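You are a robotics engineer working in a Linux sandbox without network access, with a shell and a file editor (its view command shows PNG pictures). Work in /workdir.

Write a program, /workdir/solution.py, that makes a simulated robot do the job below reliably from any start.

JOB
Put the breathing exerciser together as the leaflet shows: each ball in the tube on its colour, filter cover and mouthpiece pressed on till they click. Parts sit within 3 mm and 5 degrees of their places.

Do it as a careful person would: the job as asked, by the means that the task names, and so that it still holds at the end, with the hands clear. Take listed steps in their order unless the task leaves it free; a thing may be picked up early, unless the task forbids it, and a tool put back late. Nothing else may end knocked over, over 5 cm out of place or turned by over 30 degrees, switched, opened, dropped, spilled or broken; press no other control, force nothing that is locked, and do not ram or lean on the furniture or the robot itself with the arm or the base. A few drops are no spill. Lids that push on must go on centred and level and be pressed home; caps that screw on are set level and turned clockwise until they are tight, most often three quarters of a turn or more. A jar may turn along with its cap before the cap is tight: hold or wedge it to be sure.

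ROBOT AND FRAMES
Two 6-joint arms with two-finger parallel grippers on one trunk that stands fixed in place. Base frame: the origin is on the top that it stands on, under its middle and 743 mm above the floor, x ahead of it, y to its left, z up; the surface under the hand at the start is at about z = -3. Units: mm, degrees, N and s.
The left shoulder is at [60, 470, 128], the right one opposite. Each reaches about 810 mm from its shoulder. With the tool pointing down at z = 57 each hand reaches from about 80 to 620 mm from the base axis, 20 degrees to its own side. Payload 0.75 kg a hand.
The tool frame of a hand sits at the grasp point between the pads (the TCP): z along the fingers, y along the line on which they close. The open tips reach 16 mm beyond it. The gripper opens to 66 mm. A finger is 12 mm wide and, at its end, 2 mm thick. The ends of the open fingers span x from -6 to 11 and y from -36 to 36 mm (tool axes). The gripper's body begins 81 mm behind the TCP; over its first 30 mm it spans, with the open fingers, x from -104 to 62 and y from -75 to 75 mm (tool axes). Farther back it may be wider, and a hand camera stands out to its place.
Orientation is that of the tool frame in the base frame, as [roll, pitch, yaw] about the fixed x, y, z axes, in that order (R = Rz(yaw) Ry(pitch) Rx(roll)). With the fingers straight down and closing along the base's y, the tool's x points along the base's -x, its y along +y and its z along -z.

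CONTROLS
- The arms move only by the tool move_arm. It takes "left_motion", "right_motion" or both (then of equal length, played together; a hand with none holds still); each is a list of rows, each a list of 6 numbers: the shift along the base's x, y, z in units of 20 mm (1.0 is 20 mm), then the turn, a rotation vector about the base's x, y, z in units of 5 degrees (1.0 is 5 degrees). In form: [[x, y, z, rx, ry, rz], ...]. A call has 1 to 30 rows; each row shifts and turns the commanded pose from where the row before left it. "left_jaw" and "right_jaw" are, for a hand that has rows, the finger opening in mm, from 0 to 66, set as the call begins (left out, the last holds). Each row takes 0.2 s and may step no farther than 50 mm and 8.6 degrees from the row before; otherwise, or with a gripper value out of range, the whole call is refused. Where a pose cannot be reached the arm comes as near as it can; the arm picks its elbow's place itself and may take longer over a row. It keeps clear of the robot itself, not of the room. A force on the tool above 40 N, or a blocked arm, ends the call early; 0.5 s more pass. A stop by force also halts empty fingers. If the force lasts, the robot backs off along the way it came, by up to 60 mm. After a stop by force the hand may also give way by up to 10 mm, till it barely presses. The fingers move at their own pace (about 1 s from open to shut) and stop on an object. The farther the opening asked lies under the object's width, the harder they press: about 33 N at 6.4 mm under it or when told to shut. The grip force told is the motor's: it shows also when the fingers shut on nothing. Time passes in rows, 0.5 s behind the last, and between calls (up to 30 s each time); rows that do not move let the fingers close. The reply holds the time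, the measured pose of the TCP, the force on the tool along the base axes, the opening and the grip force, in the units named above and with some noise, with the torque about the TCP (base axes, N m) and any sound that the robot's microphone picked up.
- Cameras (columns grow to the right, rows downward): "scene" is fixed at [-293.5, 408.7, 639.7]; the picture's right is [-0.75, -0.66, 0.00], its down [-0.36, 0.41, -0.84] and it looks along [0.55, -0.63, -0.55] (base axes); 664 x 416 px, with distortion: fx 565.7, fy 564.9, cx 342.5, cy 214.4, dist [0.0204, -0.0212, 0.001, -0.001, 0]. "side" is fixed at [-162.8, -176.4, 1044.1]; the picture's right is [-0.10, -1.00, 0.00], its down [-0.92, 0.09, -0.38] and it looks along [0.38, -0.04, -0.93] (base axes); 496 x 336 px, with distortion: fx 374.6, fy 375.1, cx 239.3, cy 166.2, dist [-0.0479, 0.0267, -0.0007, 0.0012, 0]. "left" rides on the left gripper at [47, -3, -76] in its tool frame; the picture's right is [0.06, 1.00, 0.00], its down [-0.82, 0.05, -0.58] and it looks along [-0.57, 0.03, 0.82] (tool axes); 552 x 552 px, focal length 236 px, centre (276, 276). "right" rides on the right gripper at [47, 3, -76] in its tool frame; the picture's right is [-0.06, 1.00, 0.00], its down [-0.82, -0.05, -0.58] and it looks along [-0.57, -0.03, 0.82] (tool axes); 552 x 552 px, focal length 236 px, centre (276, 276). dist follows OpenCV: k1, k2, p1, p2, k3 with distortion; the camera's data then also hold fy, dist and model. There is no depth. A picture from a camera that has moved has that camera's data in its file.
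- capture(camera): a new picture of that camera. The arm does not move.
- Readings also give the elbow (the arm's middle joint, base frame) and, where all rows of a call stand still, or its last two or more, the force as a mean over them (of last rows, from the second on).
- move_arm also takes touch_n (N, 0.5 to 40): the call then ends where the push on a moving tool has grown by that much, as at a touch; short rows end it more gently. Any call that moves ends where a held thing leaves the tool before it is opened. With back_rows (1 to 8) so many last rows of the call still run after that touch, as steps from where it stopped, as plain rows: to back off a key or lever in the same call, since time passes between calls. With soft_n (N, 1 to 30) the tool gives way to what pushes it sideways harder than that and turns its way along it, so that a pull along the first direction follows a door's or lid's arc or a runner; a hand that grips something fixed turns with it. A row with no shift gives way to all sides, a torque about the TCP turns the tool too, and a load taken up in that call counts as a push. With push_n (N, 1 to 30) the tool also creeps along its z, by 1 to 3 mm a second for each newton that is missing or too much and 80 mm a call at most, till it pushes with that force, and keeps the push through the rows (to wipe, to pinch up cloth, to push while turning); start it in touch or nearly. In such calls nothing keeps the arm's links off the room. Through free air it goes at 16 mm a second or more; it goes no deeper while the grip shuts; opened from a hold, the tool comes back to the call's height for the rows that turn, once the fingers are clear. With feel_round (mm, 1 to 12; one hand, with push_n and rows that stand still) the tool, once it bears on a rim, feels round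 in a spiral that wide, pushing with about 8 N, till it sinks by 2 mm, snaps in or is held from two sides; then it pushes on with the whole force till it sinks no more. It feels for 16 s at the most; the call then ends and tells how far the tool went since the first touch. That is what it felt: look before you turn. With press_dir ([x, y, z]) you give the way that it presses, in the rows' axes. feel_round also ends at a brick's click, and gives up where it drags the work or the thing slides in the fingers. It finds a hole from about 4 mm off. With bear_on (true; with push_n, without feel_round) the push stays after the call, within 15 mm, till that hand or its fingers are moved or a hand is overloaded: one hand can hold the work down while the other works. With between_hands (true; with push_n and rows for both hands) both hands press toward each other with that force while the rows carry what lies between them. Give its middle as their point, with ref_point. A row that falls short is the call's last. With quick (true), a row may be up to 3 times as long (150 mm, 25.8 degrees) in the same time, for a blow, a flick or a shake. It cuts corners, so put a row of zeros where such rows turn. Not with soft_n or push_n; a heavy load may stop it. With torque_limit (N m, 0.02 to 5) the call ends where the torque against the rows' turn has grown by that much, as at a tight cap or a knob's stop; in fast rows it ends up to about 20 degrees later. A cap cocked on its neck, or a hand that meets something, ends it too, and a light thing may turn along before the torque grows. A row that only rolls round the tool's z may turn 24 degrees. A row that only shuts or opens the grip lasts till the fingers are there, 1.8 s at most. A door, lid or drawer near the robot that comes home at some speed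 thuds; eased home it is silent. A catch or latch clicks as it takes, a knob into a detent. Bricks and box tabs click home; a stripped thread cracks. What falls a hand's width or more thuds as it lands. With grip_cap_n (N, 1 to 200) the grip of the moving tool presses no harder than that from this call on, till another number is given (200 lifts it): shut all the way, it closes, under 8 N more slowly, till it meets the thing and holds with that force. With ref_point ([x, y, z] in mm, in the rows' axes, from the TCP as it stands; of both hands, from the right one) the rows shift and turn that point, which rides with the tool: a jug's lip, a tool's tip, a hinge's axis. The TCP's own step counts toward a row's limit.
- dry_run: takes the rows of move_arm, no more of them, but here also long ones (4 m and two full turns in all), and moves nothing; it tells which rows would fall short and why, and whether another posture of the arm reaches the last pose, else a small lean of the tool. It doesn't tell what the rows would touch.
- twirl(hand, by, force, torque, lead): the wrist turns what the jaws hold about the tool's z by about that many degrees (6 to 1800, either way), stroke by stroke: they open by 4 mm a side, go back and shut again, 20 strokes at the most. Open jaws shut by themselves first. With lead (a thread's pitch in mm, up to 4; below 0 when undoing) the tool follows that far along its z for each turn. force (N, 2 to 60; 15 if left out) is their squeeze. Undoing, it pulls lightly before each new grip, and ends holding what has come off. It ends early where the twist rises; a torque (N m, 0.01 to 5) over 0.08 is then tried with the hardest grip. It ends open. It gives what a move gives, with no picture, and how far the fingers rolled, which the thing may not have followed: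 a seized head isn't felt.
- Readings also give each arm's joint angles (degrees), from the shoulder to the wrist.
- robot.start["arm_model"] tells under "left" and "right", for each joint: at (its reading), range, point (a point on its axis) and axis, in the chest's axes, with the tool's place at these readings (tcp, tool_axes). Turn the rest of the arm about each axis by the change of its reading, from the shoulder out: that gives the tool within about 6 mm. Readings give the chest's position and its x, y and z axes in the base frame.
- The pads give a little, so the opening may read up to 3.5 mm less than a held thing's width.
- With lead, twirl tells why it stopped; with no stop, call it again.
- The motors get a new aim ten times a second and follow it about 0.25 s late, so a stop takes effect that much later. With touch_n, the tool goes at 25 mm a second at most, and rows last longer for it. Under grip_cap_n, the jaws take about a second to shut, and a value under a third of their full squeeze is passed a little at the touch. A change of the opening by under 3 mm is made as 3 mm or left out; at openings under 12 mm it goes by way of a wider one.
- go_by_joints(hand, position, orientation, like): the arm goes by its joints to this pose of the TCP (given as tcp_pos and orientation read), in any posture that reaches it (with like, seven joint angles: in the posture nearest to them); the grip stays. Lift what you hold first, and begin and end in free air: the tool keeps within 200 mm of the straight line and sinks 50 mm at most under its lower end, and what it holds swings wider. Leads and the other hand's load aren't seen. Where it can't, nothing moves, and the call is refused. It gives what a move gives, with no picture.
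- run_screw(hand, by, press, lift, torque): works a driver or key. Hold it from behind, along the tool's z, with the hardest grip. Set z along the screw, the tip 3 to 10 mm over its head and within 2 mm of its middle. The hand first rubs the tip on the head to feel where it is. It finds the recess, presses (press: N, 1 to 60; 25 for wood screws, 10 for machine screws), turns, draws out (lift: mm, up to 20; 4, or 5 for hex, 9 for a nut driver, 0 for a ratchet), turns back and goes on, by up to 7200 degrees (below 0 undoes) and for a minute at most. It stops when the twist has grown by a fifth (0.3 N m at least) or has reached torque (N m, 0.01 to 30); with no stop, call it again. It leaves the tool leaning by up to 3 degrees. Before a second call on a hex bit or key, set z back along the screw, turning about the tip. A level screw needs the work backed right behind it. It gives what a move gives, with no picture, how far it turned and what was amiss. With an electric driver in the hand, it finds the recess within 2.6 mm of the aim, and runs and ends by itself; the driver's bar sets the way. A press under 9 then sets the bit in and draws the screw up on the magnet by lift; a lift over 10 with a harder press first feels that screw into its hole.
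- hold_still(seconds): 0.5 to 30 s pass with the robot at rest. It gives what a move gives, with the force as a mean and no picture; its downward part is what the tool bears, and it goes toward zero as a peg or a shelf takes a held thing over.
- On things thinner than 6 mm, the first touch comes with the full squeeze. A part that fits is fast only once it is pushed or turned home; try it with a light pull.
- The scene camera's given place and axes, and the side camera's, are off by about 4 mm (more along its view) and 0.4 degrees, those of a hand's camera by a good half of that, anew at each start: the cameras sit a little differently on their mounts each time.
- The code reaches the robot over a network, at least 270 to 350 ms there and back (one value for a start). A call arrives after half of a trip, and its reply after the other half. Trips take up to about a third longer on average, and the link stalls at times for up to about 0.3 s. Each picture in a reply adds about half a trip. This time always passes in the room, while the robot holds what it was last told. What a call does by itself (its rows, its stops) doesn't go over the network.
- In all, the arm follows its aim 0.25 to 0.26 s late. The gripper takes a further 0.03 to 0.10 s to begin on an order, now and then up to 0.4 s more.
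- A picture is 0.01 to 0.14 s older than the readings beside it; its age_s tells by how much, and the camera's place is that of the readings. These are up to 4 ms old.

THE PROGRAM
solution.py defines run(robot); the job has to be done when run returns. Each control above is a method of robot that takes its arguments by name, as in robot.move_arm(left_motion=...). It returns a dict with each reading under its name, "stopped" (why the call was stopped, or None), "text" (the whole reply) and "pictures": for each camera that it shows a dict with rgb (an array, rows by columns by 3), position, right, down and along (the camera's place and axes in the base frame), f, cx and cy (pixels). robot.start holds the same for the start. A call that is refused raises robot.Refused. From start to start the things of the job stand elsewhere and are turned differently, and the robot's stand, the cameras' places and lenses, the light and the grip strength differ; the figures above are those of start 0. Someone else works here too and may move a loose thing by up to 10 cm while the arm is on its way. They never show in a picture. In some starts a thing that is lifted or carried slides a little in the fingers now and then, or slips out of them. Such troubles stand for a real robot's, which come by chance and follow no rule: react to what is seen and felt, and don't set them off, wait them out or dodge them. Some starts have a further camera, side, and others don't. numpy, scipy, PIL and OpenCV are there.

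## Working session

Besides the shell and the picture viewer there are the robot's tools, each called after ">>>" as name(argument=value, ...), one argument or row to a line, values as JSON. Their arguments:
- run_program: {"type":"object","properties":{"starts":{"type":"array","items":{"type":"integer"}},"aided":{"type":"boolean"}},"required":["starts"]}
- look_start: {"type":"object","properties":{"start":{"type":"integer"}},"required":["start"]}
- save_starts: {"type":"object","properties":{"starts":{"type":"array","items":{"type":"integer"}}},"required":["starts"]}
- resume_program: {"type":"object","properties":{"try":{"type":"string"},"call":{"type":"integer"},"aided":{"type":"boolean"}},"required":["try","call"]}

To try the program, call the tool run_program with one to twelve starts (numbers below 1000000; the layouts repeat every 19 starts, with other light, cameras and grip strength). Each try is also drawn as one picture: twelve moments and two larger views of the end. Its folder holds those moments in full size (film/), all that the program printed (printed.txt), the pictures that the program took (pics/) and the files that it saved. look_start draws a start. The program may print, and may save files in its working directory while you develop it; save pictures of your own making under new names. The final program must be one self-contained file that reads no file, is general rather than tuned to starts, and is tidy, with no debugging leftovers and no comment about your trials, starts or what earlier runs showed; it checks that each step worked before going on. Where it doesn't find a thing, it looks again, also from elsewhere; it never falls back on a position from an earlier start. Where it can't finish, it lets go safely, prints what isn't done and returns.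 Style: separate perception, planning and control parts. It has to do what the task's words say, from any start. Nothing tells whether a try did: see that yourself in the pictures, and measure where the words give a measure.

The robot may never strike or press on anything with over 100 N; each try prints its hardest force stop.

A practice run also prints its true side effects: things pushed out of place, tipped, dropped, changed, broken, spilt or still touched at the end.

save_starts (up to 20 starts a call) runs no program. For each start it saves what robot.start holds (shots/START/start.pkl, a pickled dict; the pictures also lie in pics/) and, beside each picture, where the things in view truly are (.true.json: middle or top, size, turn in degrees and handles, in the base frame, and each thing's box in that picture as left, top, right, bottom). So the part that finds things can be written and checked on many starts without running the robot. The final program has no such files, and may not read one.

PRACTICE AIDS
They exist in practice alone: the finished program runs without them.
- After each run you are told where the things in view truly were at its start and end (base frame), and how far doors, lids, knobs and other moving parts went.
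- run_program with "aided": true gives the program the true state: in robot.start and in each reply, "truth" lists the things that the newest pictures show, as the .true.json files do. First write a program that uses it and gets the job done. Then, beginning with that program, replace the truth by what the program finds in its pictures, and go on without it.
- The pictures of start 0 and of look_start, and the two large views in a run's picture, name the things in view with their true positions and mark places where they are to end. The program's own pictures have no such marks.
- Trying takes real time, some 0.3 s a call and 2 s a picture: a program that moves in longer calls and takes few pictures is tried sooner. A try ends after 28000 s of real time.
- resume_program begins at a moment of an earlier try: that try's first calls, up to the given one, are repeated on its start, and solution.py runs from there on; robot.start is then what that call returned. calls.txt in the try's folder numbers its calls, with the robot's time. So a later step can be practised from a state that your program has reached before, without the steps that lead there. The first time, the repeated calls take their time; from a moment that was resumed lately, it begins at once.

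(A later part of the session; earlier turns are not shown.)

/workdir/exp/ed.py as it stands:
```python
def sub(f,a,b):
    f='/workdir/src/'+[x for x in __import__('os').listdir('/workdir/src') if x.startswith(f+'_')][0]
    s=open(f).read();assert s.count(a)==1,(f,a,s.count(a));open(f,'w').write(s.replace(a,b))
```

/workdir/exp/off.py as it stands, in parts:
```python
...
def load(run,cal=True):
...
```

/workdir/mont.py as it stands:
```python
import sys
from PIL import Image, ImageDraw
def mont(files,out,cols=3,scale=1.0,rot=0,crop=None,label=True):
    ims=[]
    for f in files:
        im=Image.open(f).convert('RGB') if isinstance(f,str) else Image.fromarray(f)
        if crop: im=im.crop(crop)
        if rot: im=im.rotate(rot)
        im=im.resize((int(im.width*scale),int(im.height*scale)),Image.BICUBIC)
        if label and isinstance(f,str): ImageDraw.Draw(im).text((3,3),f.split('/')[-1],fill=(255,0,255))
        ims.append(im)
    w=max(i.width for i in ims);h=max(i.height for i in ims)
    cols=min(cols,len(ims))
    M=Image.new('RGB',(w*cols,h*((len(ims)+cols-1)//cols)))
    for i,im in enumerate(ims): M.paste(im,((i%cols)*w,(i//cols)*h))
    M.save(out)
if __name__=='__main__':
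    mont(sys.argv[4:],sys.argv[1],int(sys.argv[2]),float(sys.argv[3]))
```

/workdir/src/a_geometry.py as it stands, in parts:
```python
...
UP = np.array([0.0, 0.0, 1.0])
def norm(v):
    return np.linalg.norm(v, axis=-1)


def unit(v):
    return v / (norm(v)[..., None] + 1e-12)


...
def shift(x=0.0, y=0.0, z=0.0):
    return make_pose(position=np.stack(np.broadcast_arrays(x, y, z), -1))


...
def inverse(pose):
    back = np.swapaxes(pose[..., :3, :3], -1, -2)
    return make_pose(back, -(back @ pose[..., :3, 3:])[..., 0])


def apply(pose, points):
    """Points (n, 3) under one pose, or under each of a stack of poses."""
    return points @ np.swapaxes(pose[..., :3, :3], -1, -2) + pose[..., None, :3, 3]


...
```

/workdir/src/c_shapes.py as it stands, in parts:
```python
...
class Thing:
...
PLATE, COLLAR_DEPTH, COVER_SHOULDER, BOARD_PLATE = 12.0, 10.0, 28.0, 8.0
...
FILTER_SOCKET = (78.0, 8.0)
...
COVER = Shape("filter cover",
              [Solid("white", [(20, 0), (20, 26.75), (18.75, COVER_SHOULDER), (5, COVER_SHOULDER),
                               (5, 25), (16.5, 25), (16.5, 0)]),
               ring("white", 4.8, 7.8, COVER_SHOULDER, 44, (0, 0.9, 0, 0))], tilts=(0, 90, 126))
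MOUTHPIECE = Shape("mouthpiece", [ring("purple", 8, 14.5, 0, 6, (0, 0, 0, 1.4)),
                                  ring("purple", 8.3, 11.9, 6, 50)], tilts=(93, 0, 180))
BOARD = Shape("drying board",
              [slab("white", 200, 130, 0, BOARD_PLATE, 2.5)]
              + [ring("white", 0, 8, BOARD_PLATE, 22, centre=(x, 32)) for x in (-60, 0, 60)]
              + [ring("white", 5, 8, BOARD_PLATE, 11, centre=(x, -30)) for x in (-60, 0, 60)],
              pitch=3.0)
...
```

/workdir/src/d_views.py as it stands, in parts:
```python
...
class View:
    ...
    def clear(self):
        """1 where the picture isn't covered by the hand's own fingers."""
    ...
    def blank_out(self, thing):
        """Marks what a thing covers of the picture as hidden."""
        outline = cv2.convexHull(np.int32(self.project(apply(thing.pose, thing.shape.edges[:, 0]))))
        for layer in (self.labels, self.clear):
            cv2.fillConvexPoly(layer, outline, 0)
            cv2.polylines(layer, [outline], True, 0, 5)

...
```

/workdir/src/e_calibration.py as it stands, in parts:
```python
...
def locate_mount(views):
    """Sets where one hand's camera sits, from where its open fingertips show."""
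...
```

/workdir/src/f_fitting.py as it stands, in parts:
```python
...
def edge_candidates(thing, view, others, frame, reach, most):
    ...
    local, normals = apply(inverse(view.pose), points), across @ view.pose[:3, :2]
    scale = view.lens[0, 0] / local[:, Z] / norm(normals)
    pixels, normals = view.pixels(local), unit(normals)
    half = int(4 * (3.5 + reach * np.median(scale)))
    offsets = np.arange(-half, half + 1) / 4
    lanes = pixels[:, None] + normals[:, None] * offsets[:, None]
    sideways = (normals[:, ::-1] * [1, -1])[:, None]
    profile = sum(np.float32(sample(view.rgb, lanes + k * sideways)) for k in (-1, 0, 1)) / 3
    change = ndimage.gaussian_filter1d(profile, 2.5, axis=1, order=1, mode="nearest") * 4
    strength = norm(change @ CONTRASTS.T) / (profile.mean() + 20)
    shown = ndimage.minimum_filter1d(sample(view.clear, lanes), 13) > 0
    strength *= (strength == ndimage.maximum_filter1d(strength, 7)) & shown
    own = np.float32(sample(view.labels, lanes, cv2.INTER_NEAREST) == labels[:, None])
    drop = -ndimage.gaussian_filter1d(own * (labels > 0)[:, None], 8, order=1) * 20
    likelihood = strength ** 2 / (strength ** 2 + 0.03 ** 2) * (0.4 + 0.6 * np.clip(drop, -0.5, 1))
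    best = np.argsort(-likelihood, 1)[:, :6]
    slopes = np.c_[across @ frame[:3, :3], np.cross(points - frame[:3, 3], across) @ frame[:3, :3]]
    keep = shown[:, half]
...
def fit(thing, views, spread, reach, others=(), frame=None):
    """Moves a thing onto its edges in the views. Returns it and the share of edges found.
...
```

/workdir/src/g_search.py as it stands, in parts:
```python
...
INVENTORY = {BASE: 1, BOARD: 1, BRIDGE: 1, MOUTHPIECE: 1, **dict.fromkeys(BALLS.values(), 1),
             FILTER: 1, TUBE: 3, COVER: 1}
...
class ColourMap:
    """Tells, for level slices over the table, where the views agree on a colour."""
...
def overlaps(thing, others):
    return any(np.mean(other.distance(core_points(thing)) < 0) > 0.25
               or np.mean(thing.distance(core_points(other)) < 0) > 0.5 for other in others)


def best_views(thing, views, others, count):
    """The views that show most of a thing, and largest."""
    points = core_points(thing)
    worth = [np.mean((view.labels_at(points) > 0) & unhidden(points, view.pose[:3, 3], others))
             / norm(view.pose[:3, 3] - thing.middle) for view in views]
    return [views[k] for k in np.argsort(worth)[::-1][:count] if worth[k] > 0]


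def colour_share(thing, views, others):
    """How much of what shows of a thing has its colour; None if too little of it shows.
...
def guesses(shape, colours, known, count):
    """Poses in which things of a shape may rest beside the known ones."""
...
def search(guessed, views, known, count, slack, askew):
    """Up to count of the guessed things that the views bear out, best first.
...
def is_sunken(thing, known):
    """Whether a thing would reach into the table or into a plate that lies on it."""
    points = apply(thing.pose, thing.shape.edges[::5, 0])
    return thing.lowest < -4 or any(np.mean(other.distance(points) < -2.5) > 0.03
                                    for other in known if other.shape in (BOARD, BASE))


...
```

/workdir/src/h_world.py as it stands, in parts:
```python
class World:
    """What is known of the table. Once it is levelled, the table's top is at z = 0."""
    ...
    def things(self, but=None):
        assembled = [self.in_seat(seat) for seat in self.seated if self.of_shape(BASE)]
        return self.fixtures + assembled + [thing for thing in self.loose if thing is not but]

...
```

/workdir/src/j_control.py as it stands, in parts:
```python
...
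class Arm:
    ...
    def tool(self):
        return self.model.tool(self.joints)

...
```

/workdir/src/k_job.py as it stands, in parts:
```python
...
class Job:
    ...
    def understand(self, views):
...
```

```bash
cd /workdir; cat src/g_*.py src/d_*.py; cat exp/t_sp2.py; cat exp/ed.py; ls; ls tries 2>/dev/null | tail -20
```

```text
# ======================================================================================
# Perception: finding things
# ======================================================================================

CELL = 3.0
TABLE_LOW, TABLE_HIGH = np.array([-60.0, -780.0]), np.array([780.0, 720.0])
# What there is to find, in the order of search, and the rating from which it counts as seen.
INVENTORY = {BASE: 1, BOARD: 1, BRIDGE: 1, MOUTHPIECE: 1, **dict.fromkeys(BALLS.values(), 1),
             FILTER: 1, TUBE: 3, COVER: 1}
LEAST_RATING = dict.fromkeys(INVENTORY, 0.45) | {BASE: 0.28, FILTER: 0.52, TUBE: 0.42}
# At how many headings a shape that lies on the table makes much the same patch of colour.
TURNS_ALIKE = {BASE: 2, BOARD: 2, BRIDGE: 2, MOUTHPIECE: 2, TUBE: 1, FILTER: 5, COVER: 10}


class ColourMap:
    """Tells, for level slices over the table, where the views agree on a colour."""

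    def __init__(self, views):
        self.views, self.slices = views, {}

    def slice(self, height):
        if height not in self.slices:
            size = tuple(((TABLE_HIGH - TABLE_LOW) / CELL).astype(int))
            to_base = np.array([[CELL, 0, TABLE_LOW[X]], [0, CELL, TABLE_LOW[Y]],
                                [0, 0, height], [0, 0, 1]])
            votes = np.zeros((len(LABEL) + 1,) + size[::-1], np.float32)
            rows, columns = np.indices(size[::-1])
            for view in self.views:
                warp = view.lens @ inverse(view.pose)[:3] @ to_base
                labels = cv2.warpPerspective(view.labels, warp, size,
                                             flags=cv2.INTER_NEAREST | cv2.WARP_INVERSE_MAP)
                depth = warp[2, 0] * columns + warp[2, 1] * rows + warp[2, 2]
                votes[labels, rows, columns] += (depth > 30) * 300 / np.maximum(depth, 300)
            self.slices[height] = votes / (votes[1:].sum(0) + 0.4)
        return self.slices[height]

    @cached_property
    def table(self):
        """1 where a place lies well within the outline of the wooden top."""
        wood = np.uint8(self.slice(0)[LABEL["wood"]] > 0.5)
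        patches = cv2.findContours(cv2.erode(wood, np.ones((3, 3))), cv2.RETR_EXTERNAL,
                                   cv2.CHAIN_APPROX_SIMPLE)[0]
        patches = [patch for patch in patches if cv2.contourArea(patch) > 1000]
        if patches:
            wood = cv2.fillConvexPoly(0 * wood, cv2.convexHull(np.vstack(patches)), 1)
        return cv2.erode(wood, np.ones((9, 9)), borderValue=0)

    def candidates(self, shape, rest, known, count):
        """The likeliest places for a shape in one attitude, away from the known things."""
        turned = not shape.is_round or abs(rest[Z, Z]) < 0.9
        radius = norm(shape.half_size)
        yaws = np.linspace(0, np.pi, int(6 + radius / 5) if turned else 1, endpoint=False)
        span = np.arange(-int(radius / CELL) - 4, int(radius / CELL) + 5) * CELL
        level = Thing(shape, rest).middle[Z]
        heights = [level * 0.5, level, level * 1.6] if level > 40 else [
            apply(rest, UP[None] * shape.solids[0].profile[:, 1].mean())[0, Z]]
        scores = []
        for yaw in yaws:
            thing, score = Thing(shape, turn(Z, yaw) @ rest), 0
            for height in heights:
                gaps = thing.distance(grid(span, span, [height])).reshape(len(span), -1).T
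                inside, around = gaps < -1, (gaps > 3) & (gaps < 12)
                votes = self.slice(5 * round(height / 5 + 0.6))[LABEL[shape.colour]]
                score += cv2.filter2D(votes, -1, inside / inside.sum() - around / around.sum())
            scores.append(score / len(heights))
        best, yaw, found = np.max(scores, 0) * self.table, yaws[np.argmax(scores, 0)], []
        peaks = np.argwhere((best > 0.18) & (best == ndimage.maximum_filter(best, 7)))
        for row, column in sorted(peaks, key=lambda peak: -best[tuple(peak)]):
            place = shift(*(TABLE_LOW + CELL * np.array([column, row])))
            thing = Thing(shape, place @ turn(Z, yaw[row, column]) @ rest)
            thing.pose[Z, 3] += ground_under(thing, known)
            if len(found) < count and not overlaps(thing, known + found):
                found.append(thing)
        return found


def core_points(thing):
    """Points that lie well inside a thing's main solid."""
    solid = max(thing.shape.solids, key=lambda s: (s.radius + sum(s.core)) * (s.top - s.bottom))
    sizes = np.r_[np.add(solid.core, solid.radius * 0.6), (solid.top - solid.bottom) / 2]
    points = grid(*[np.linspace(-1, 1, 3 + int(size / 15)) * max(0.7 * size, size - 7)
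                    for size in sizes])
    return apply(thing.pose, points + UP * (solid.top + solid.bottom) / 2)


def overlaps(thing, others):
    return any(np.mean(other.distance(core_points(thing)) < 0) > 0.25
               or np.mean(thing.distance(core_points(other)) < 0) > 0.5 for other in others)


def best_views(thing, views, others, count):
    """The views that show most of a thing, and largest."""
    points = core_points(thing)
    worth = [np.mean((view.labels_at(points) > 0) & unhidden(points, view.pose[:3, 3], others))
             / norm(view.pose[:3, 3] - thing.middle) for view in views]
    return [views[k] for k in np.argsort(worth)[::-1][:count] if worth[k] > 0]


def colour_share(thing, views, others):
    """How much of what shows of a thing has its colour; None if too little of it shows.

    A clear tube takes on the colours behind it, so less is asked of it.
    """
    points = core_points(thing)
    labels = np.concatenate([view.labels_at(points)[unhidden(points, view.pose[:3, 3], others)]
                             for view in views])
    labels = labels[labels > 0]
    if len(labels) < min(0.3 * len(points), 15):
        return None
    share = np.mean(labels == LABEL[thing.shape.colour])
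    if thing.shape is TUBE:
        return np.clip(2 * share + np.mean(labels == LABEL["white"]), 0.7, 1)
    return share


def fit_resting(thing, views, others, reach, slack=1.0):
    """Fits a thing that rests on something level, and rates how well it shows from 0 to 1.

    slack is the doubt in its height.
    """
    thing, support = fit(thing, views, [8, 8, slack, slack / 4, slack / 4, 15], reach, others)
    share = colour_share(thing, views, others)
    return thing, support * (0.6 if share is None else share)


def guesses(shape, colours, known, count):
    """Poses in which things of a shape may rest beside the known ones."""
    for rest in shape.rests:
        turns = TURNS_ALIKE[shape] if abs(rest[Z, Z]) < 0.9 or shape in (BASE, BOARD) else 1
        for guess in colours.candidates(shape, rest, known, count + 1):
            about = make_pose(position=guess.middle)
            for yaw in np.linspace(0, 2 * np.pi, turns, endpoint=False):
                yield Thing(shape, about @ turn(Z, yaw) @ inverse(about) @ guess.pose)


def search(guessed, views, known, count, slack, askew):
    """Up to count of the guessed things that the views bear out, best first.

    With askew, they may also lean on something.
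    """
    def rate(guess, slack, trust):
        chosen = best_views(guess, views, known, 5)
        if len(chosen) < 2:
            return 0, guess
        thing, rating = fit_resting(guess, chosen, known, 9, slack)
        if askew and is_sunken(thing, known):
            return 0, guess
        trust *= min(0.7 + 0.1 * len(chosen), 1) * (1 if thing.pose[Z, Z] > 0.9 else 0.93)
        return rating * trust, thing

    rated = sorted((rate(guess, slack, 1) for guess in guessed), key=lambda pair: -pair[0])
    for _, thing in rated[:count + 2]:
        rated.append(rate(thing, slack, 0.97))
        if askew:
            rated.append(rate(rate(thing, 50, 1)[1], 50, 0.85))
    found = []
    for rating, thing in sorted(rated, key=lambda pair: -pair[0]):
        if rating > LEAST_RATING[thing.shape] and not overlaps(thing, known + found):
            found.append(thing)
    return found[:count]


def is_sunken(thing, known):
    """Whether a thing would reach into the table or into a plate that lies on it."""
    points = apply(thing.pose, thing.shape.edges[::5, 0])
    return thing.lowest < -4 or any(np.mean(other.distance(points) < -2.5) > 0.03
                                    for other in known if other.shape in (BOARD, BASE))


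def ground_under(thing, known):
    foot = np.array([[*thing.middle[:2], BOARD_PLATE / 2]])
    return max((other.shape.solids[0].top for other in known
                if other.shape in (BOARD, BASE) and other.distance(foot)[0] < 1), default=0.0)


def find_leaflet(points, views):
    """The leaflet's stand, from the points that lie in a plane with its lean; None if none do."""
    points = points[(points[:, Z] > 5) & (points[:, Z] < 275) & (norm(points) < 1000)]
    frames = turn(Z, np.arange(0, 360, 0.5) * DEG) @ turn(X, np.pi / 2 - LEAFLET_LEAN)
    best = None
    for frame in frames:
        local = apply(inverse(frame), points)
        near = abs(local[:, None, Z] - local[:, Z]) < 4
        if near.any() and (best is None or near.sum(1).max() > len(best[1])):
            best = frame, local[near[near.sum(1).argmax()]]
    if best is None or len(best[1]) < 25:
        return None
    middle = np.percentile(best[1], (1, 99), axis=0).mean(0)
    return Thing(STAND, fit_leaflet(best[0] @ shift(*middle), views)[0].pose)


def fit_leaflet(rough, views):
    """The best of several fits of the leaflet's outline, begun side by side in its plane."""
    views = best_views(Thing(LEAFLET, rough), views, [], 8)
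    return max((fit(Thing(LEAFLET, pose), views, [10, 10, 1, 0.5, 0.5, 1], 14, frame=pose)
                for pose in rough @ shift(*grid(range(-90, 91, 15), (-15, 0, 15)).T)),
               key=lambda pair: pair[1])


# ======================================================================================
# Perception: pictures
# ======================================================================================

# Corners of the finger on the tool's +y side, with the gripper shut.
FINGER = np.vstack([grid((-1.5, 9), (0, 1), (16,)), grid((-24, 22), (4, 26), (-34,)),
                    grid((-26, 29), (4, 27), (-46,)), grid((-21, 24), (5, 27), (-72,))])
# The outline of that finger's end, as its camera sees it.
FINGERTIP = np.array([(12.7, 9.33, -4), (8.83, 0, 16), (-1.44, 0, 16), (-7.8, 1.5, -4)])
# For each colour, the middle and spread of: log(red / green), log(blue / green) and
# log(green / the table's green).
COLOURS = {
    "wood": ((0.18, -0.31, -0.1), (0.06, 0.1, 0.35)),
    "clear": ((-0.1, -0.03, -0.3), (0.1, 0.11, 0.25)),
    "white": ((0.03, -0.07, 0.05), (0.04, 0.06, 0.28)),
    "dark": ((0.05, -0.05, -1.25), (0.09, 0.11, 0.3)),
    "blue": ((-0.45, 0.29, -0.4), (0.12, 0.09, 0.4)),
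    "purple": ((0.41, 0.59, -0.9), (0.13, 0.2, 0.45)),
    "red": ((1.05, -0.12, -1.0), (0.25, 0.12, 0.45)),
    "yellow": ((0.2, -1.17, -0.1), (0.1, 0.25, 0.4)),
    "green": ((-0.52, -0.58, -0.5), (0.2, 0.2, 0.5)),
    "clay": ((0.7, -0.55, -1.2), (0.12, 0.15, 0.4)),
}
LABEL = {colour: k + 1 for k, colour in enumerate(COLOURS)}


class View:
    """A picture from a hand's camera, with the joint readings at which it was taken."""

    def __init__(self, picture, model, gap):
        self.rgb, self.model, self.gap = np.ascontiguousarray(picture["rgb"]), model, gap
        self.lens = np.array([[picture["f"], 0, picture["cx"] - 0.5],
                              [0, picture["f"], picture["cy"] - 0.5], [0, 0, 1]])
        reading = picture_pose(picture) @ inverse(model.nominal_mount)
        self.joints = nominal_joints(model.hand, reading)
        self.locate()

    def locate(self):
        self.pose = self.model.camera(self.joints)

    def pixels(self, local):
        """Where points that are given in the camera's own frame show."""
        return local[..., :2] / np.maximum(local[..., Z:], 1) * self.lens[0, 0] + self.lens[:2, 2]

    def project(self, points):
        return self.pixels(apply(inverse(self.pose), points))

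    @cached_property
    def clear(self):
        """1 where the picture isn't covered by the hand's own fingers."""
        clear = np.zeros(self.rgb.shape[:2], np.uint8)
        clear[2:-24, 2:-2] = 1
        for outline in finger_outlines(self.model, self.gap):
            corners = np.round(outline * self.lens[0, 0] + self.lens[:2, 2])
            cv2.fillConvexPoly(clear, np.int32(corners), 0)
        return clear

    @cached_property
    def labels(self):
        """The label of each pixel's colour, judged against the table's; 0 on fingers and glare."""
        smooth = cv2.GaussianBlur(self.rgb + np.float32(4), (0, 0), 0.6)
        red, green, blue = cv2.split(np.log(smooth))
        tones, table = np.array([red - green, blue - green, green]), [*COLOURS["wood"][0][:2], 0]
        wood = ((abs(tones[0] - table[0]) < 0.1) & (abs(tones[1] - table[1]) < 0.13)
                & (self.clear > 0))
        if wood.any():
            tones -= (np.median(tones[:, wood], 1) - table)[:, None, None]
        misfit = [(((tones - middle[:, None, None]) / spread[:, None, None]) ** 2).sum(0)
                  + 2 * np.log(spread).sum() for middle, spread in np.float32([*COLOURS.values()])]
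        labels = (np.argmin(misfit, 0) + 1).astype(np.uint8) * self.clear
        return labels * ~((labels == LABEL["white"]) & (self.rgb[..., 0] > 243))

    def blank_out(self, thing):
        """Marks what a thing covers of the picture as hidden."""
        outline = cv2.convexHull(np.int32(self.project(apply(thing.pose, thing.shape.edges[:, 0]))))
        for layer in (self.labels, self.clear):
            cv2.fillConvexPoly(layer, outline, 0)
            cv2.polylines(layer, [outline], True, 0, 5)

    def labels_at(self, points):
        local = apply(inverse(self.pose), points)
        labels = sample(self.labels, self.pixels(local)[None], cv2.INTER_NEAREST)[0]
        return labels * (local[:, Z] > 1)


def finger_outlines(model, gap):
    """What each finger covers of its hand's picture, at a focal length of 1."""
    for side in (-1, 1):
        corners = apply(inverse(model.mount), (FINGER + [0, gap / 2, 0]) * [1, side, 1])
        yield cv2.convexHull(np.float32(corners[:, :2] / np.maximum(corners[:, Z:], 1)))


def picture_pose(picture):
    axes = np.array([picture["right"], picture["down"], picture["along"]]).T
    return make_pose(Rotation.from_matrix(axes).as_matrix(), picture["position"])


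def sample(image, pixels, blend=cv2.INTER_LINEAR):
    """The image at pixel positions (n, m, 2); zero outside it."""
    return cv2.remap(image, pixels.astype(np.float32), None, blend)


exec(open('/workdir/exp/off.py').read())
src=open('/workdir/src/f_fitting.py').read()
def trial(tag):
    D,B=pickle.load(open('/workdir/tmp/sp.pkl','rb'));R={'flip':[],'norm':[]};dz={}
    for n,v in B: dz.setdefault(n['shape'],[]).append(fit(Thing(SHAPES[n['shape']],n['p1']),[v],[8,8,5,1,1,1],3)[0].pose[2,3]-n['p0'][2,3])
    for run,v,held,base,E in D:
        M=Thing(MOUTHPIECE,held['p1'])
        for _ in range(2): M=fit(M,[v],held['spread'],4,[],held['frame'])[0]
        v.blank_out(M);C=Thing(COVER,base['p1']@shift(*FILTER_SOCKET,PLATE));A=v.model.tool(v.joints);H=inverse(A)@M.pose
        need=np.mean([Thing(MOUTHPIECE,T@H).middle-C.middle-d for T,d in E],0);C1,s=fit(C,[v],SPREAD,2.5,[M])
        ax=np.array([unit(np.cross(A[:3,1],UP)),A[:3,1]]);ax[0]*=np.sign(ax[0]@A[:3,2])
        R['flip' if H[0,3]>3 else 'norm'].append(np.r_[ax@need,ax@(need-C1.middle+C.middle)])
    print(tag,{k:round(float(np.median(x)),1) for k,x in dz.items()})
    for k,x in R.items(): print('  ',k,len(x),np.mean(x,0),np.std(x,0))
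SPREAD=[2,2,1,.5,.5,1]
if __name__=='__main__':
  for g in (1,1.6,2.2):
    exec(src.replace("np.float32(sample(view.rgb, lanes + k * sideways)) for k in (-1, 0, 1)) / 3",f"np.float32(sample(view.rgb, lanes + k * sideways)) for k in (-1, 0, 1)) / 3;pm=profile.mean();profile=(profile/pm)**{g}*pm/{g}").replace("profile.mean() + 20","pm+20"))
    trial(g)
def sub(f,a,b):
    f='/workdir/src/'+[x for x in __import__('os').listdir('/workdir/src') if x.startswith(f+'_')][0]
    s=open(f).read();assert s.count(a)==1,(f,a,s.count(a));open(f,'w').write(s.replace(a,b))
__pycache__
build.sh
exp
mont.py
pics
runs
shots
solution.py
src
start0
tmp
```

```bash
cd /workdir; ls -t exp | head -40; cat exp/off.py; ls runs | tr '\n' ' ' | cut -c1-3000
```

```text
t_sp2.py
mk_sp.py
t_sp.py
miss.py
t_stand.py
t_gb.py
jt.py
chk.py
stat2.py
stat1.py
snaps.py
dev.py
t_plan.py
t_crowd.py
t_br2.py
e_flip.py
t_br.py
t_tip.py
drop.py
t_ref.py
t_board.py
t_cov.py
off.py
sb.sh
t_rate.py
t_rate2.py
t_ball.py
ed.py
t_dry2.py
t_dry3.py
t_dry.py
e_dry.py
t_x.py
v.py
s.sh
t_dim2.py
t_sag2.py
t_sag.py
t_lead.py
t_world.py
import os; os.environ.setdefault('OMP_NUM_THREADS','1')
import pickle,sys,time,glob
sys.path.insert(0,'/workdir')
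from mont import mont
for _f in sorted(glob.glob('/workdir/src/*.py')): exec(compile(open(_f).read(),_f,'exec'))
np.set_printoptions(suppress=True,linewidth=200,precision=2)
D6=np.array([1,1,1,DEG,DEG,DEG])
def load(run,cal=True):
    L=pickle.load(open(f'/workdir/runs/{run}/log.pkl','rb'));s=L[0][2]
    models={h:ArmModel(h,inverse(tool_reading(s,h))@picture_pose(s['pictures'][h])) for h in HANDS}
    f=f'/workdir/runs/{run}/cal2.pkl';pts=None
    if cal and os.path.exists(f):
        E,pts=pickle.load(open(f,'rb'))
        for h in HANDS: models[h].errors=E[h]
    views=[];last=s;tr={}
    for i,(n,k,r) in enumerate(L):
        if len(views)<=22:
            for t in r.get('truth') or []: tr[t['name'],tuple(np.round(np.array(t['centre'])/(1 if 'tube' in t['name'] else 1e4)))]=t
        if n=='capture' and k['camera'] in HANDS:
            h=k['camera'];P=r['pictures'][h]
            if P['rgb'].ndim<3: P['rgb']=cv2.imdecode(P['rgb'],1)
            v=View(r['pictures'][h],models[h],last[h+'_finger_gap']);v.index=i;v.truth=r.get('truth');views.append(v)
        elif n!='capture': last=r
    return views,models,list(tr.values()),pts
def loadold(run,calrun=None):
    L=pickle.load(open(f'/workdir/runs/{run}/log.pkl','rb'));models={}
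    for h,(M,e) in pickle.load(open(f'/workdir/runs/{calrun or run}/cal.pkl','rb')).items(): models[h]=ArmModel(h,M);models[h].errors=e
    views=[View(e['pic'],models[e['cam']],e['r'][e['cam']+'_finger_gap']) for e in L if e['kind']=='pic' and e['cam'] in HANDS]
    return views,models,L[0]['r']['truth']
PAL=np.array([(60,0,0),(200,170,120),(0,230,230),(255,255,255),(0,0,0),(0,60,255),(170,0,220),(255,0,0),(255,240,0),(0,170,0),(150,70,30)],np.uint8)
def shape_of(n): return {'exerciser base':BASE,'clear tube':TUBE,'top bridge':BRIDGE,'filter':FILTER,'filter cover':COVER,'mouthpiece':MOUTHPIECE,**{c+' ball':BALLS[c] for c in BALLS},'drying board':globals().get('BOARD')}.get(n)
def true_thing(t):
    sh=shape_of(t['name'])
    if sh is None: return None
    tilt=0 if 'ball' in t['name'] else t['tilt']
    return Thing(sh,shift(*t['centre'])@turn(Z,t['yaw']*DEG)@turn(Y,tilt*DEG)@shift(z=-sh.height/2))
def overlay(thing,view,others=(),size=480,pad=1.25,g=0.8,at=None,r=None):
    p,_,lab=visible_edges(thing,view,others)
    if len(p)<3: return np.zeros((size,size,3),np.uint8)
    px=view.project(p);c=(px.max(0)+px.min(0))/2 if at is None else view.project(at[None])[0];r=r or max(np.ptp(px,axis=0).max()/2*pad,12);k=size/2/r
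    im=cv2.warpAffine((255*(view.rgb/255.)**g).astype(np.uint8),np.array([[k,0,size/2-k*c[0]],[0,k,size/2-k*c[1]]]),(size,size),flags=cv2.INTER_CUBIC)
    ok=sample(view.clear,px[None])[0]
    for q,l,o in zip((px-c)*k+size/2,lab,ok):
        if abs(q).max()<1e4: cv2.circle(im,tuple((q*8).astype(int)),8,((255,0,255) if l else (0,255,0)) if o else (255,0,0),-1,cv2.LINE_AA,3)
    return im
SHAPES={x.name:x for x in [*INVENTORY,MAST,PEDESTAL,STAND,PLANT,LEAFLET]}
002_start0 003_start1 003_start10 003_start11 003_start13 003_start2 003_start8 004_start1 005_start18 006_start18 007_start0 007_start1 007_start10 007_start11 007_start2 007_start3 007_start4 007_start5 007_start6 007_start7 007_start8 007_start9 008_start1 008_start4 009_start1 009_start2 010_start1 010_start2 011_start0 011_start1 012_start2 012_start3 012_start4 012_start5 012_start6 012_start7 013_start5 014_start10 014_start11 014_start12 014_start13 014_start14 014_start15 014_start8 014_start9 015_start12 015_start16 015_start17 015_start18 015_start2 015_start3 015_start5 015_start6 016_start17 016_start18 016_start4 016_start5 017_start12 017_start16 017_start17 017_start18 017_start2 017_start3 017_start5 017_start6 018_start1900 018_start1901 018_start1902 018_start1903 018_start1904 018_start1905 018_start1906 018_start1907 018_start1908 018_start1909 018_start1910 018_start1911 
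```

```bash
cd /workdir; cat exp/t_rate.py exp/t_world.py exp/t_rate2.py; cat exp/drop.py; grep -n "bridge" runs/018_start1905/dev.txt | head -40
```

```text
exec(open('/workdir/exp/off.py').read())
out=[]
_fr=fit_resting;LOG=[]
def fit_resting(thing,views,others,reach,slack=1.0):
    t,r=_fr(thing,views,others,reach,slack);c=colour_share(t,views,others) or 0
    LOG.append((t,r,c,len(views)));return t,r
for run in sys.argv[2:]:
    views,models,tr,pts=load(run,False);views=views[:22]
    locate_mount(views[:11]);locate_mount(views[11:22])
    j=Job.__new__(Job);j.models=models;j.world=World();j.understand(views);w=j.world
    pickle.dump(({h:(m.nominal_mount,m.errors) for h,m in models.items()},[(x.shape.name,x.pose) for x in w.loose],[(x.shape.name,x.pose) for x in w.fixtures]),open(f'/workdir/tmp/world_{run}.pkl','wb'))
    TT=[x for x in map(true_thing,tr) if x]
    miss=[y.shape.name for y in TT if not any(x.shape is y.shape and norm((x.middle-y.middle)[:2])<20 for x in w.loose)]
    for x in w.loose:
        o=w.things(but=x);fit_resting(x,best_views(x,views,o,5),o,6);out.append((run,True,x.shape.name,*LOG[-1][1:],x.middle))
    LOG.clear();C=ColourMap(views)
    for sh in INVENTORY: search(guesses(sh,C,w.things(),1),views,w.things(),1,(1.5,40))
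    for t,r,c,n in LOG:
        if not overlaps(t,w.things()): out.append((run,False,t.shape.name,r,c,n,t.middle))
    print(run,'missed',miss,flush=True)
pickle.dump(out,open(sys.argv[1],'wb'))
exec(open('/workdir/exp/off.py').read())
for s in map(int,sys.argv[1:]):
    views,models,tr,pts=load(f'007_start{s}',False);t0=time.time()
    locate_mount(views[:11]);locate_mount(views[11:22])
    j=Job.__new__(Job);j.models=models;j.world=World();j.understand(views);w=j.world
    TT=[x for x in map(true_thing,tr) if x];A=[];B=[];N=[]
    for x in w.loose:
        c=[y.middle for y in TT if y.shape is x.shape]
        if c: A.append(x.middle);B.append(min(c,key=lambda m:norm(m-x.middle)));N.append(x.shape.name)
    A=np.array(A);B=np.array(B);R=Rotation.align_vectors(B-B.mean(0),A-A.mean(0))[0];e=R.apply(A-A.mean(0))-B+B.mean(0)
    print(s,len(w.loose),len(w.fixtures),f'{time.time()-t0:.0f}s rot',R.as_rotvec()/DEG,'rms',e.std(0),'worst',N[norm(e).argmax()],e[norm(e).argmax()],'low',np.array([x.lowest for x in w.loose]).round(1),[k.name for k,n in INVENTORY.items() if len(w.of_shape(k))<n],flush=True)
    pickle.dump(({h:(m.nominal_mount,m.errors) for h,m in models.items()},[(x.shape.name,x.pose) for x in w.loose],[(x.shape.name,x.pose) for x in w.fixtures]),open(f'/workdir/tmp/world{s}.pkl','wb'))
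import pickle,numpy as np
np.set_printoptions(precision=2,suppress=True,linewidth=200)
O=pickle.load(open('tmp/r1.pkl','rb'))+pickle.load(open('tmp/r2.pkl','rb'))
for n in sorted({o[2] for o in O}):
    T=sorted([o for o in O if o[2]==n and o[1]],key=lambda o:o[3]);F=sorted([o for o in O if o[2]==n and not o[1]],key=lambda o:-o[3])
    print(n,'true',[f'{o[3]:.2f}/c{o[4]:.2f}' for o in T[:3]],'false',[f'{o[3]:.2f}/c{o[4]:.2f}/n{o[5]}{o[6].round()}' for o in F[:3]])

_DROP={};_rng=None
_send0=Arm.send
def _send(arm,commands,**o):
    global _rng
    if _rng is None: _rng=np.random.default_rng(int(abs(_R.start['left_tcp_pos'][0]*1e3+_R.start['right_tcp_pos'][1]*10))+SEED)
    if arm.held and len(commands)>6:
        sh=arm.held.shape
        if sh not in _DROP:
            _DROP[sh]=1
            if _rng.random()<ODDS.get(sh.name[-4:],0):
                k=_rng.integers(2,len(commands)-3);arm.held=None;w=HOLDS[sh].width
                _send0(arm,commands[:k]);_send0(arm,commands[k:k+4],**{arm.hand+'_jaw':w+8.});_send0(arm,[arm.command],**{arm.hand+'_jaw':w-9.})
                _log('INJECT',sh.name,arm.tool[:3,3]);raise Setback(f'the {sh.name} was dropped on purpose')
    return _send0(arm,commands,**o)
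Arm.send=_send
2:[ 46    89] refresh 3.1s base[239.1  80.5  13.4]t0 drying board[430.2 341.5  11.6]t0 bridge[ 300.3 -253.7   11.2]t0 mouthpiece[ 176.6 -257.8   13.6]t93 red ball[255.4 315.8   9.7]t0 yellow ball[406.6  91.2   9.3]t0 green ball[458.4 178.3   9.5]t0 filter[426.7   3.9  11.4]t0 tube[483.5 324.3  58.2]t0 tube[494.3 405.6  58.4]t0 tube[312.9 295.7  49.8]t1 filter cover[ 373.5 -124.4   22.9]t0
142:[221   356] PICK bridge right cost 1.4 [ 300.3 -253.7   11.2] -> [267.7  92.2 112.6] tilt 20 20 held [ 9.9 -0.  26.9]
145:[224   361]   fit bridge  [ 301.  -252.5   11.1] d [ 0.8  1.2 -0.1] [-0.3  0.1  0. ] 0.95
146:[226   362]   fit bridge  [ 301.  -252.9   11.3] d [-0.1 -0.4  0.3] [ 0.  0. -0.] 0.96
149:[234   373]   fit bridge held [ 301.3 -252.7   40. ] d [0.4 0.  0.5] [ 0.1 -0.1 -0. ] 0.99
151:[236   376]   fit bridge held [263.9 -41.3 156.3] d [0.5 0.5 0. ] [-0.1  0.3  0. ] 0.98
154:[239   380]   fit bridge held [267.3  93.3 131.5] d [0.3 0.3 0.3] [ 0.1  0.7 -0.2] 0.96
171:[263   409]   fit bridge held [269.4  93.5 119.6] d [ 0.5  0.3 -0.3] [ 1.7 -1.9  0.3] 0.97
172:[264   412]   PUSH bridge False short 34.1 [1.1 2.1] 18
174:[266   414]   fit bridge held [261.6 -41.8 153.7] d [-0.8 -0.7  0.1] [-0.2 -0.5  0.1] 0.99
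177:[269   418]   fit bridge held [268.4  94.3 135.8] d [0.1 0.2 0.3] [ 0.3  0.3 -0.2] 1.00
181:[277   426]   fit bridge held [268.8  96.4 126.8] d [-0.5  0.2  1.5] [ 2.9 -3.3 -1.4] 0.69
182:[277   426]   fit bridge held [269.8  96.5 124.9] d [ 0.4  0.2 -0.4] [ 6.4 -8.1  0.1] 0.98
183:[278   429]   PUSH bridge False short 16.4 [3.9 4.9] 5
185:[280   432]   fit bridge held [295.2 -12.8 151.7] d [-0.2 -0.2  0.1] [-0.5 -0.2 -0.1] 0.98
189:[282   435]   fit bridge held [ 271.  -199.    40.6] d [ 0.6 -0.   0. ] [ 0.  -9.9 -0.1] 0.99
202:[303   469]   fit bridge  [ 270.3 -197.7    9.2] d [ 0.3  2.3 -1.8] [0.1 0.1 0.2] 0.93
203:[303   469] refresh 1.3s base[240.3  81.   13.3]t0 drying board[431.8 345.7  11.2]t1 mouthpiece[ 176.6 -257.8   13.6]t93 filter[427.3   4.1  10.2]t0 filter cover[ 375.3 -124.7   22.5]t0 bridge[ 270.3 -197.7    9.2]t0
204:[303   469] PICK bridge right cost 1.5 [ 270.3 -197.7    9.2] -> [268.5  93.6 113.3] tilt 20 20 held [ 9.9  0.  26.9]
207:[306   476]   fit bridge  [ 273.6 -192.3    9.6] d [3.3 5.4 0.5] [ 0.  -0.   2.5] 0.11
208:[306   476] SETBACK the bridge isn't where it was
216:[318   496] refresh 6.1s base[240.5  82.   13.5]t0 drying board[430.7 344.5  12.6]t1 mouthpiece[ 176.8 -258.1   13.4]t93 filter[428.3   5.2   9.1]t0 filter cover[ 374.5 -125.4   23.6]t0 bridge[ 187.7 -152.9   11.1]t0
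217:[318   496] PICK bridge right cost 1.4 [ 187.7 -152.9   11.1] -> [268.2  95.1 113.6] tilt 20 20 held [ 9.9  0.  26.9]
220:[321   507]   fit bridge  [ 187.5 -152.8   12.1] d [-0.1  0.1  1. ] [ 0.  -0.1 -0. ] 1.00
221:[323   509]   fit bridge  [ 187.3 -152.9   12.1] d [-0.2 -0.2 -0. ] [-0.  -0.1  0. ] 1.00
224:[329   516]   fit bridge held [ 188.8 -151.3   39.5] d [ 1.  -0.3 -0.2] [ 0.1 -0.1 -0.2] 0.99
226:[331   519]   fit bridge held [316.1 -29.5 156.6] d [ 0.2  0.1 -0.1] [-0.   0.1 -0. ] 0.98
229:[334   523]   fit bridge held [269.1  94.9 131.1] d [1.2 1.1 0.3] [-0.4  0.9 -0.3] 0.94
240:[348   538]   fit bridge held [269.6  94.3 113.4] d [ 0.2  0.  -0.5] [-0.8  0.8  0.2] 0.94
241:[348   538]   PUSH bridge True short 0.5 [1.2 0.5] 11
244:[352   543]   fit bridge  [267.7  92.4 113. ] d [-0.  -0.1 -0.1] [-0.2 -0.2  0.1] 0.94
245:[352   543]   HOME bridge True
```

```bash
cd /workdir; sed -n 150,186p runs/018_start1905/dev.txt | cut -c1-200; grep -h "PUSH bridge" runs/01[4-8]*/dev.txt | cut -c1-100
```

```text
[235   376]   travel right [261.8 -42.1 173.1] err [ 0.5  0.2  0.1  0.2  0.2 -0.1] 0.1s
[236   376]   fit bridge held [263.9 -41.3 156.3] d [0.5 0.5 0. ] [-0.1  0.3  0. ] 0.98
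[236   376]   fit exerciser  [240.3  80.5  56.6] d [0.8 0.9 1.1] [ 0.1 -0.1 -0.2] 0.74
[237   379]   travel right [267.6  92.5 160.8] err [-0.5 -1.7 -1.4  0.1  0.   0.1] 0.0s
[239   380]   fit bridge held [267.3  93.3 131.5] d [0.3 0.3 0.3] [ 0.1  0.7 -0.2] 0.96
[246   388]   home_in 7 [-0.1 -0.9 -1.1 -0.1  0.1  0.1]
[247   389]     sink/press 0 [268.4  92.2 113.1] F [ 0.5  0.7 -0.7] gap 36.7
[248   390]     sink/press 0 [268.4  92.2 113.1] F [-0.9 -4.7 -1.8] gap 36.7
[249   392]     sink/press 0 [268.7  94.2 113.7] F [-1.2 -1.6  0.3] gap 36.7
[250   392]     sink/press 0 [269.1  93.6 112.1] F [-1.6 -5.  -1.4] gap 36.7
[251   394]     sink/press 0 [268.8  93.2 109.8] F [1.2 3.2 2.3] gap 36.7
[252   395]     sink/press 0 [268.3  93.6 110. ] F [-0.2 -1.2  0.6] gap 36.7
[253   396]     sink/press 0 [269.3  94.1 108.4] F [2.2 3.5 3.9] gap 36.7
[254   397]     sink/press 0 [269.2  93.  107.3] F [-0.2 -0.6  3. ] gap 36.7
[255   398]     sink/press 0 [269.   92.9 106.4] F [-0.6 -1.5  3.4] gap 36.7
[256   399]     sink/press 0 [268.7  93.2 106.3] F [1.  2.5 6.2] gap 36.7
[257   400]     sink/press 0 [269.   94.1 106.2] F [ 1.5  6.1 11.6] gap 36.7
[258   402]     sink/press 3 [268.8  92.8 106.1] F [-1.2 -3.8 10. ] gap 36.7
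[259   404]     sink/press 3 [268.6  92.6 106. ] F [-1.  -1.4 13.1] gap 36.7
[260   406]     sink/press 3 [268.5  92.5 105.9] F [-0.6 -3.9 15.7] gap 36.7
[261   408]     sink/press 3 [268.3  92.4 105.7] F [-0.6 -3.5 18.4] gap 37.0
[263   409]   fit bridge held [269.4  93.5 119.6] d [ 0.5  0.3 -0.3] [ 1.7 -1.9  0.3] 0.97
[264   412]   PUSH bridge False short 34.1 [1.1 2.1] 18
[265   414]   travel right [260.8 -41.9 174.3] err [ 0.5  1.  -3.  -0.2  0.1 -0. ] 0.1s
[266   414]   fit bridge held [261.6 -41.8 153.7] d [-0.8 -0.7  0.1] [-0.2 -0.5  0.1] 0.99
[266   414]   fit exerciser  [240.1  81.   56.1] d [-0.2  0.6 -0.5] [0.  0.1 0.2] 0.68
[267   417]   travel right [268.   93.7 160.1] err [-0.2 -1.   0.1 -0.  -0.   0. ] 0.1s
[269   418]   fit bridge held [268.4  94.3 135.8] d [0.1 0.2 0.3] [ 0.3  0.3 -0.2] 1.00
[273   423]   home_in 4 [ 0.   0.6  0.9 -0.  -0.  -0.1]
[274   424]     sink/press 0 [268.5  94.2 114.6] F [-0.7 -1.6  1. ] gap 36.7
[275   425]     sink/press 0 [268.7  94.8 114.3] F [2.7 7.7 9.6] gap 36.7
[277   426]   fit bridge held [268.8  96.4 126.8] d [-0.5  0.2  1.5] [ 2.9 -3.3 -1.4] 0.69
[277   426]   fit bridge held [269.8  96.5 124.9] d [ 0.4  0.2 -0.4] [ 6.4 -8.1  0.1] 0.98
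[278   429]   PUSH bridge False short 16.4 [3.9 4.9] 5
[279   432]   travel right [298.8 -10.5 171.1] err [-1.4  0.2 -2.4 -0.1 -0.2  0. ] 0.0s
[280   432]   fit bridge held [295.2 -12.8 151.7] d [-0.2 -0.2  0.1] [-0.5 -0.2 -0.1] 0.98
[280   432]   fit exerciser  [240.   80.3  56.4] d [-0.1 -0.7  0.4] [-0.  -0.1 -0.1] 0.66
[266   421]   PUSH bridge True short -0.7 [-0.2  0.4] 8
[267   412]   PUSH bridge True short 2.9 [-1.4  1.2] 11
[268   410]   PUSH bridge True short 0.2 [0.5 0.3] 7
[354   562]   PUSH bridge True short -0.4 [1.3 0.4] 9
[284   435]   PUSH bridge True short 0.3 [0.5 0.6] 9
[248   407]   PUSH bridge True short 1.0 [0.2 0.8] 8
[257   402]   PUSH bridge True short 0.5 [0.9 1.9] 8
[282   443]   PUSH bridge True short 0.3 [0.2 1. ] 12
[367   591]   PUSH bridge True short 0.6 [0.6 1. ] 8
[363   578]   PUSH bridge True short 0.5 [0.3 0.2] 13
[316   498]   PUSH bridge True short 0.1 [1.8 0.3] 11
[495   816]   PUSH bridge True short 0.2 [-0.1  1.6] 10
[357   565]   PUSH bridge True short 0.2 [-0.6  0.4] 9
[401   657]   PUSH bridge True short 0.6 [1.2 1.8] 10
[339   580]   PUSH bridge True short -0.8 [0.8 1.2] 18
[379   618]   PUSH bridge True short 0.7 [1.  0.6] 10
[425   672]   PUSH bridge True short -0.1 [1.  1.1] 12
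[312   491]   PUSH bridge True short 1.0 [0.5 1.3] 11
[311   494]   PUSH bridge True short 0.6 [0.7 0.8] 8
[398   624]   PUSH bridge True short -0.3 [0.3 0.3] 12
[371   584]   PUSH bridge True short 0.7 [-0.2  0. ] 9
[398   649]   PUSH bridge True short 0.4 [-0.1  1.8] 10
[355   590]   PUSH bridge True short 0.5 [1.3 2.6] 25
[545   807]   PUSH bridge True short 0.3 [1.4 1. ] 9
[272   444]   PUSH bridge True short -0.1 [0.3 0.8] 9
[265   415]   PUSH bridge True short 1.5 [1.3 0.5] 11
[277   437]   PUSH bridge True short 0.9 [-0.1 -0.4] 9
[352   531]   PUSH bridge True short 1.0 [0.1 0.6] 11
[264   412]   PUSH bridge False short 34.1 [1.1 2.1] 18
[278   429]   PUSH bridge False short 16.4 [3.9 4.9] 5
[348   538]   PUSH bridge True short 0.5 [1.2 0.5] 11
[322   506]   PUSH bridge True short 2.9 [2.5 2.9] 13
[273   420]   PUSH bridge True short 0.2 [-0.   0.3] 9
[274   467]   PUSH bridge True short 0.8 [1.  1.3] 9
[292   458]   PUSH bridge True short 2.2 [-0.5  1.6] 10
[297   491]   PUSH bridge True short -0.3 [0.7 0.5] 12
[295   469]   PUSH bridge True short -0.6 [0.8 1.5] 14
```

```bash
cd /workdir; cp -r src tmp/src_018; python - <<'E'
exec(open('exp/ed.py').read())
sub('f','''    change = ndimage.gaussian_filter1d(profile, 2.5, axis=1, order=1, mode="nearest") * 4
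''','''    # A lens blurs the light itself, which goes about as the square of a pixel's value.
    light = profile ** 2 / (2 * profile.mean() + 1)
    change = ndimage.gaussian_filter1d(light, 2.5, axis=1, order=1, mode="nearest") * 4
''')
E
cat > exp/t_sp3.py <<'E'
exec(open('/workdir/exp/off.py').read())
D,B=pickle.load(open('/workdir/tmp/sp.pkl','rb'));R={'flip':[],'norm':[]}
for run,v,held,base,E in D:
    M=Thing(MOUTHPIECE,held['p1'])
    for _ in range(2): M=fit(M,[v],held['spread'],4,[],held['frame'])[0]
    v.blank_out(M);C=Thing(COVER,base['p1']@shift(*FILTER_SOCKET,PLATE));A=v.model.tool(v.joints);H=inverse(A)@M.pose
    need=np.mean([Thing(MOUTHPIECE,T@H).middle-C.middle-d for T,d in E],0);C1,s=fit(C,[v],[2,2,1,.5,.5,1],2.5)
    ax=np.array([unit(np.cross(A[:3,1],UP)),A[:3,1]]);ax[0]*=np.sign(ax[0]@A[:3,2])
    k='flip' if H[0,3]>3 else 'norm'
    R[k].append(np.r_[ax@need,ax@(need-C1.middle+C.middle),s]);print(run,k,R[k][-1])
for k,x in R.items(): print('  ',k,len(x),np.mean(x,0),np.std(x,0))
E
python exp/t_sp3.py
```

```text
014_start10 norm [-0.21 -0.3  -0.11 -0.11  0.81]
014_start11 norm [-0.03 -0.13  0.67 -0.07  0.76]
014_start13 flip [ 1.96  0.33  1.48 -0.27  0.76]
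014_start13 flip [ 2.76  0.31  1.69 -0.01  0.76]
014_start13 flip [ 1.94 -0.32  0.49 -0.53  0.76]
014_start14 flip [ 0.12 -0.09  0.49 -0.14  0.78]
014_start15 flip [-0.17 -0.65  1.55 -0.67  0.81]
014_start8 norm [-1.3   0.19 -0.88  0.06  0.9 ]
014_start9 norm [-0.76 -0.22 -0.56  0.15  0.92]
015_start16 norm [ 0.01 -0.02 -0.26  0.36  0.8 ]
015_start17 norm [ 0.29  0.13 -0.11  0.95  0.73]
015_start18 norm [-0.85 -0.17 -0.27  0.    0.9 ]
015_start2 flip [1.02 0.56 1.21 0.65 0.86]
015_start5 flip [0.33 0.71 0.56 0.65 0.74]
015_start5 flip [-0.09  0.68  0.61  0.33  0.76]
015_start6 flip [-0.45 -0.15 -0.07 -0.26  0.83]
017_start12 norm [-1.39  0.8  -0.86  0.66  0.84]
017_start16 norm [-0.36  0.43 -0.36  0.54  0.82]
017_start17 flip [ 1.89  0.23  1.54 -0.01  0.77]
017_start17 flip [1.55 0.3  1.28 0.3  0.77]
017_start17 flip [ 1.57 -0.01  1.38 -0.15  0.76]
017_start2 flip [-0.95  0.38 -0.08 -0.02  0.79]
017_start3 flip [0.53 0.61 0.78 0.51 0.76]
017_start3 flip [0.79 1.09 1.11 1.07 0.82]
017_start5 flip [-0.22 -0.03  0.92  0.08  0.76]
017_start6 norm [-0.32  0.96 -0.33  0.9   0.85]
018_start1900 flip [1.62 0.27 1.09 0.11 0.82]
018_start1900 flip [1.17 0.18 1.02 0.17 0.84]
018_start1901 flip [ 0.62 -0.4   0.73 -0.13  0.83]
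018_start1902 flip [0.15 1.48 1.05 0.5  0.82]
018_start1902 flip [-1.77  1.58  0.84  0.83  0.8 ]
018_start1902 flip [-1.22  1.46  0.82  0.91  0.8 ]
018_start1903 flip [ 0.19 -0.58  1.56 -0.34  0.85]
018_start1905 norm [-0.25 -0.7  -0.57 -0.57  0.78]
018_start1906 flip [-0.37  0.67 -0.04  0.3   0.85]
018_start1907 norm [-0.87 -0.   -0.9   0.2   0.82]
018_start1908 norm [-0.25  0.13 -0.11 -0.21  0.89]
018_start1909 norm [-0.64  0.38  0.22  0.23  0.88]
018_start1909 norm [-0.74  0.22 -0.14 -0.04  0.93]
018_start1909 norm [-0.69  0.58 -0.06  0.15  0.9 ]
018_start1910 norm [-1.25 -0.59 -0.68 -0.15  0.85]
018_start1910 norm [-0.88 -0.45 -0.7  -0.16  0.91]
018_start1910 norm [-0.91  0.29 -0.74  0.51  0.92]
018_start1911 norm [-0.94 -0.38 -0.23  0.05  0.81]
   flip 24 [0.54 0.36 0.92 0.16 0.8 ] [1.1  0.6  0.51 0.45 0.03]
   norm 20 [-0.62  0.06 -0.35  0.17  0.85] [0.45 0.43 0.39 0.38 0.06]
```

```bash
cd /workdir; cat > exp/t_rate3.py <<'E'
import sys,glob
exec(open('/workdir/exp/off.py').read())
if sys.argv[1]=='old': exec(open('/workdir/tmp/src_018/f_fitting.py').read())
out=[]
_fr=fit_resting;LOG=[]
def fit_resting(thing,views,others,reach,slack=1.0):
    t,r=_fr(thing,views,others,reach,slack);c=colour_share(t,views,others) or 0
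    LOG.append((t,r,c,len(views)));return t,r
for run in sys.argv[2:]:
    views,models,tr,pts=load(run,False);views=views[:22]
    locate_mount(views[:11]);locate_mount(views[11:22])
    j=Job.__new__(Job);j.models=models;j.world=World();j.understand(views);w=j.world
    TT=[x for x in map(true_thing,tr) if x];A=[];B=[];N=[]
    miss=[y.shape.name for y in TT if not any(x.shape is y.shape and norm((x.middle-y.middle)[:2])<20 for x in w.loose)]
    for x in w.loose:
        c=[y.middle for y in TT if y.shape is x.shape and norm(y.middle-x.middle)<25]
        if c and x.shape is not BOARD: A.append(x.middle);B.append(min(c,key=lambda m:norm(m-x.middle)));N.append(x.shape.name)
    A=np.array(A);B=np.array(B);R=Rotation.align_vectors(B-B.mean(0),A-A.mean(0))[0];e=R.apply(A-A.mean(0))-B+B.mean(0)
    for x in w.loose:
        o=w.things(but=x);fit_resting(x,best_views(x,views,o,5),o,6);out.append((run,True,x.shape.name,*LOG[-1][1:],x.middle))
    LOG.clear();C=ColourMap(views);ph=[]
    for sh in INVENTORY: ph+=search(list(guesses(sh,C,w.things(),1)),views,w.things(),1,1.5,True)
    for t,r,c,n in LOG:
        if not overlaps(t,w.things()) and not is_sunken(t,w.things()): out.append((run,False,t.shape.name,r,c,n,t.middle))
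    print(sys.argv[1],run,'missed',miss,'phantom',[x.shape.name for x in ph],'rms',e.std(0),flush=True)
pickle.dump(out,open(f'/workdir/tmp/r_{sys.argv[1]}.pkl','wb'))
for n in sorted({o[2] for o in out}):
    T=sorted([o[3] for o in out if o[2]==n and o[1]]);F=sorted([o[3] for o in out if o[2]==n and not o[1]])[::-1]
    print(sys.argv[1],n,'true',np.array(T[:3]),np.median(T).round(2),'false',np.array(F[:3]))
E
R=$(cd runs; ls -d 018*); (python exp/t_rate3.py old $R > tmp/o.txt 2>&1 &  python exp/t_rate3.py new $R > tmp/n.txt 2>&1; wait); cat tmp/o.txt tmp/n.txt
```

```text
Still running in the background as job /tmp/bash_jobs.1000/e1704cadc448 (pid 7347).
```

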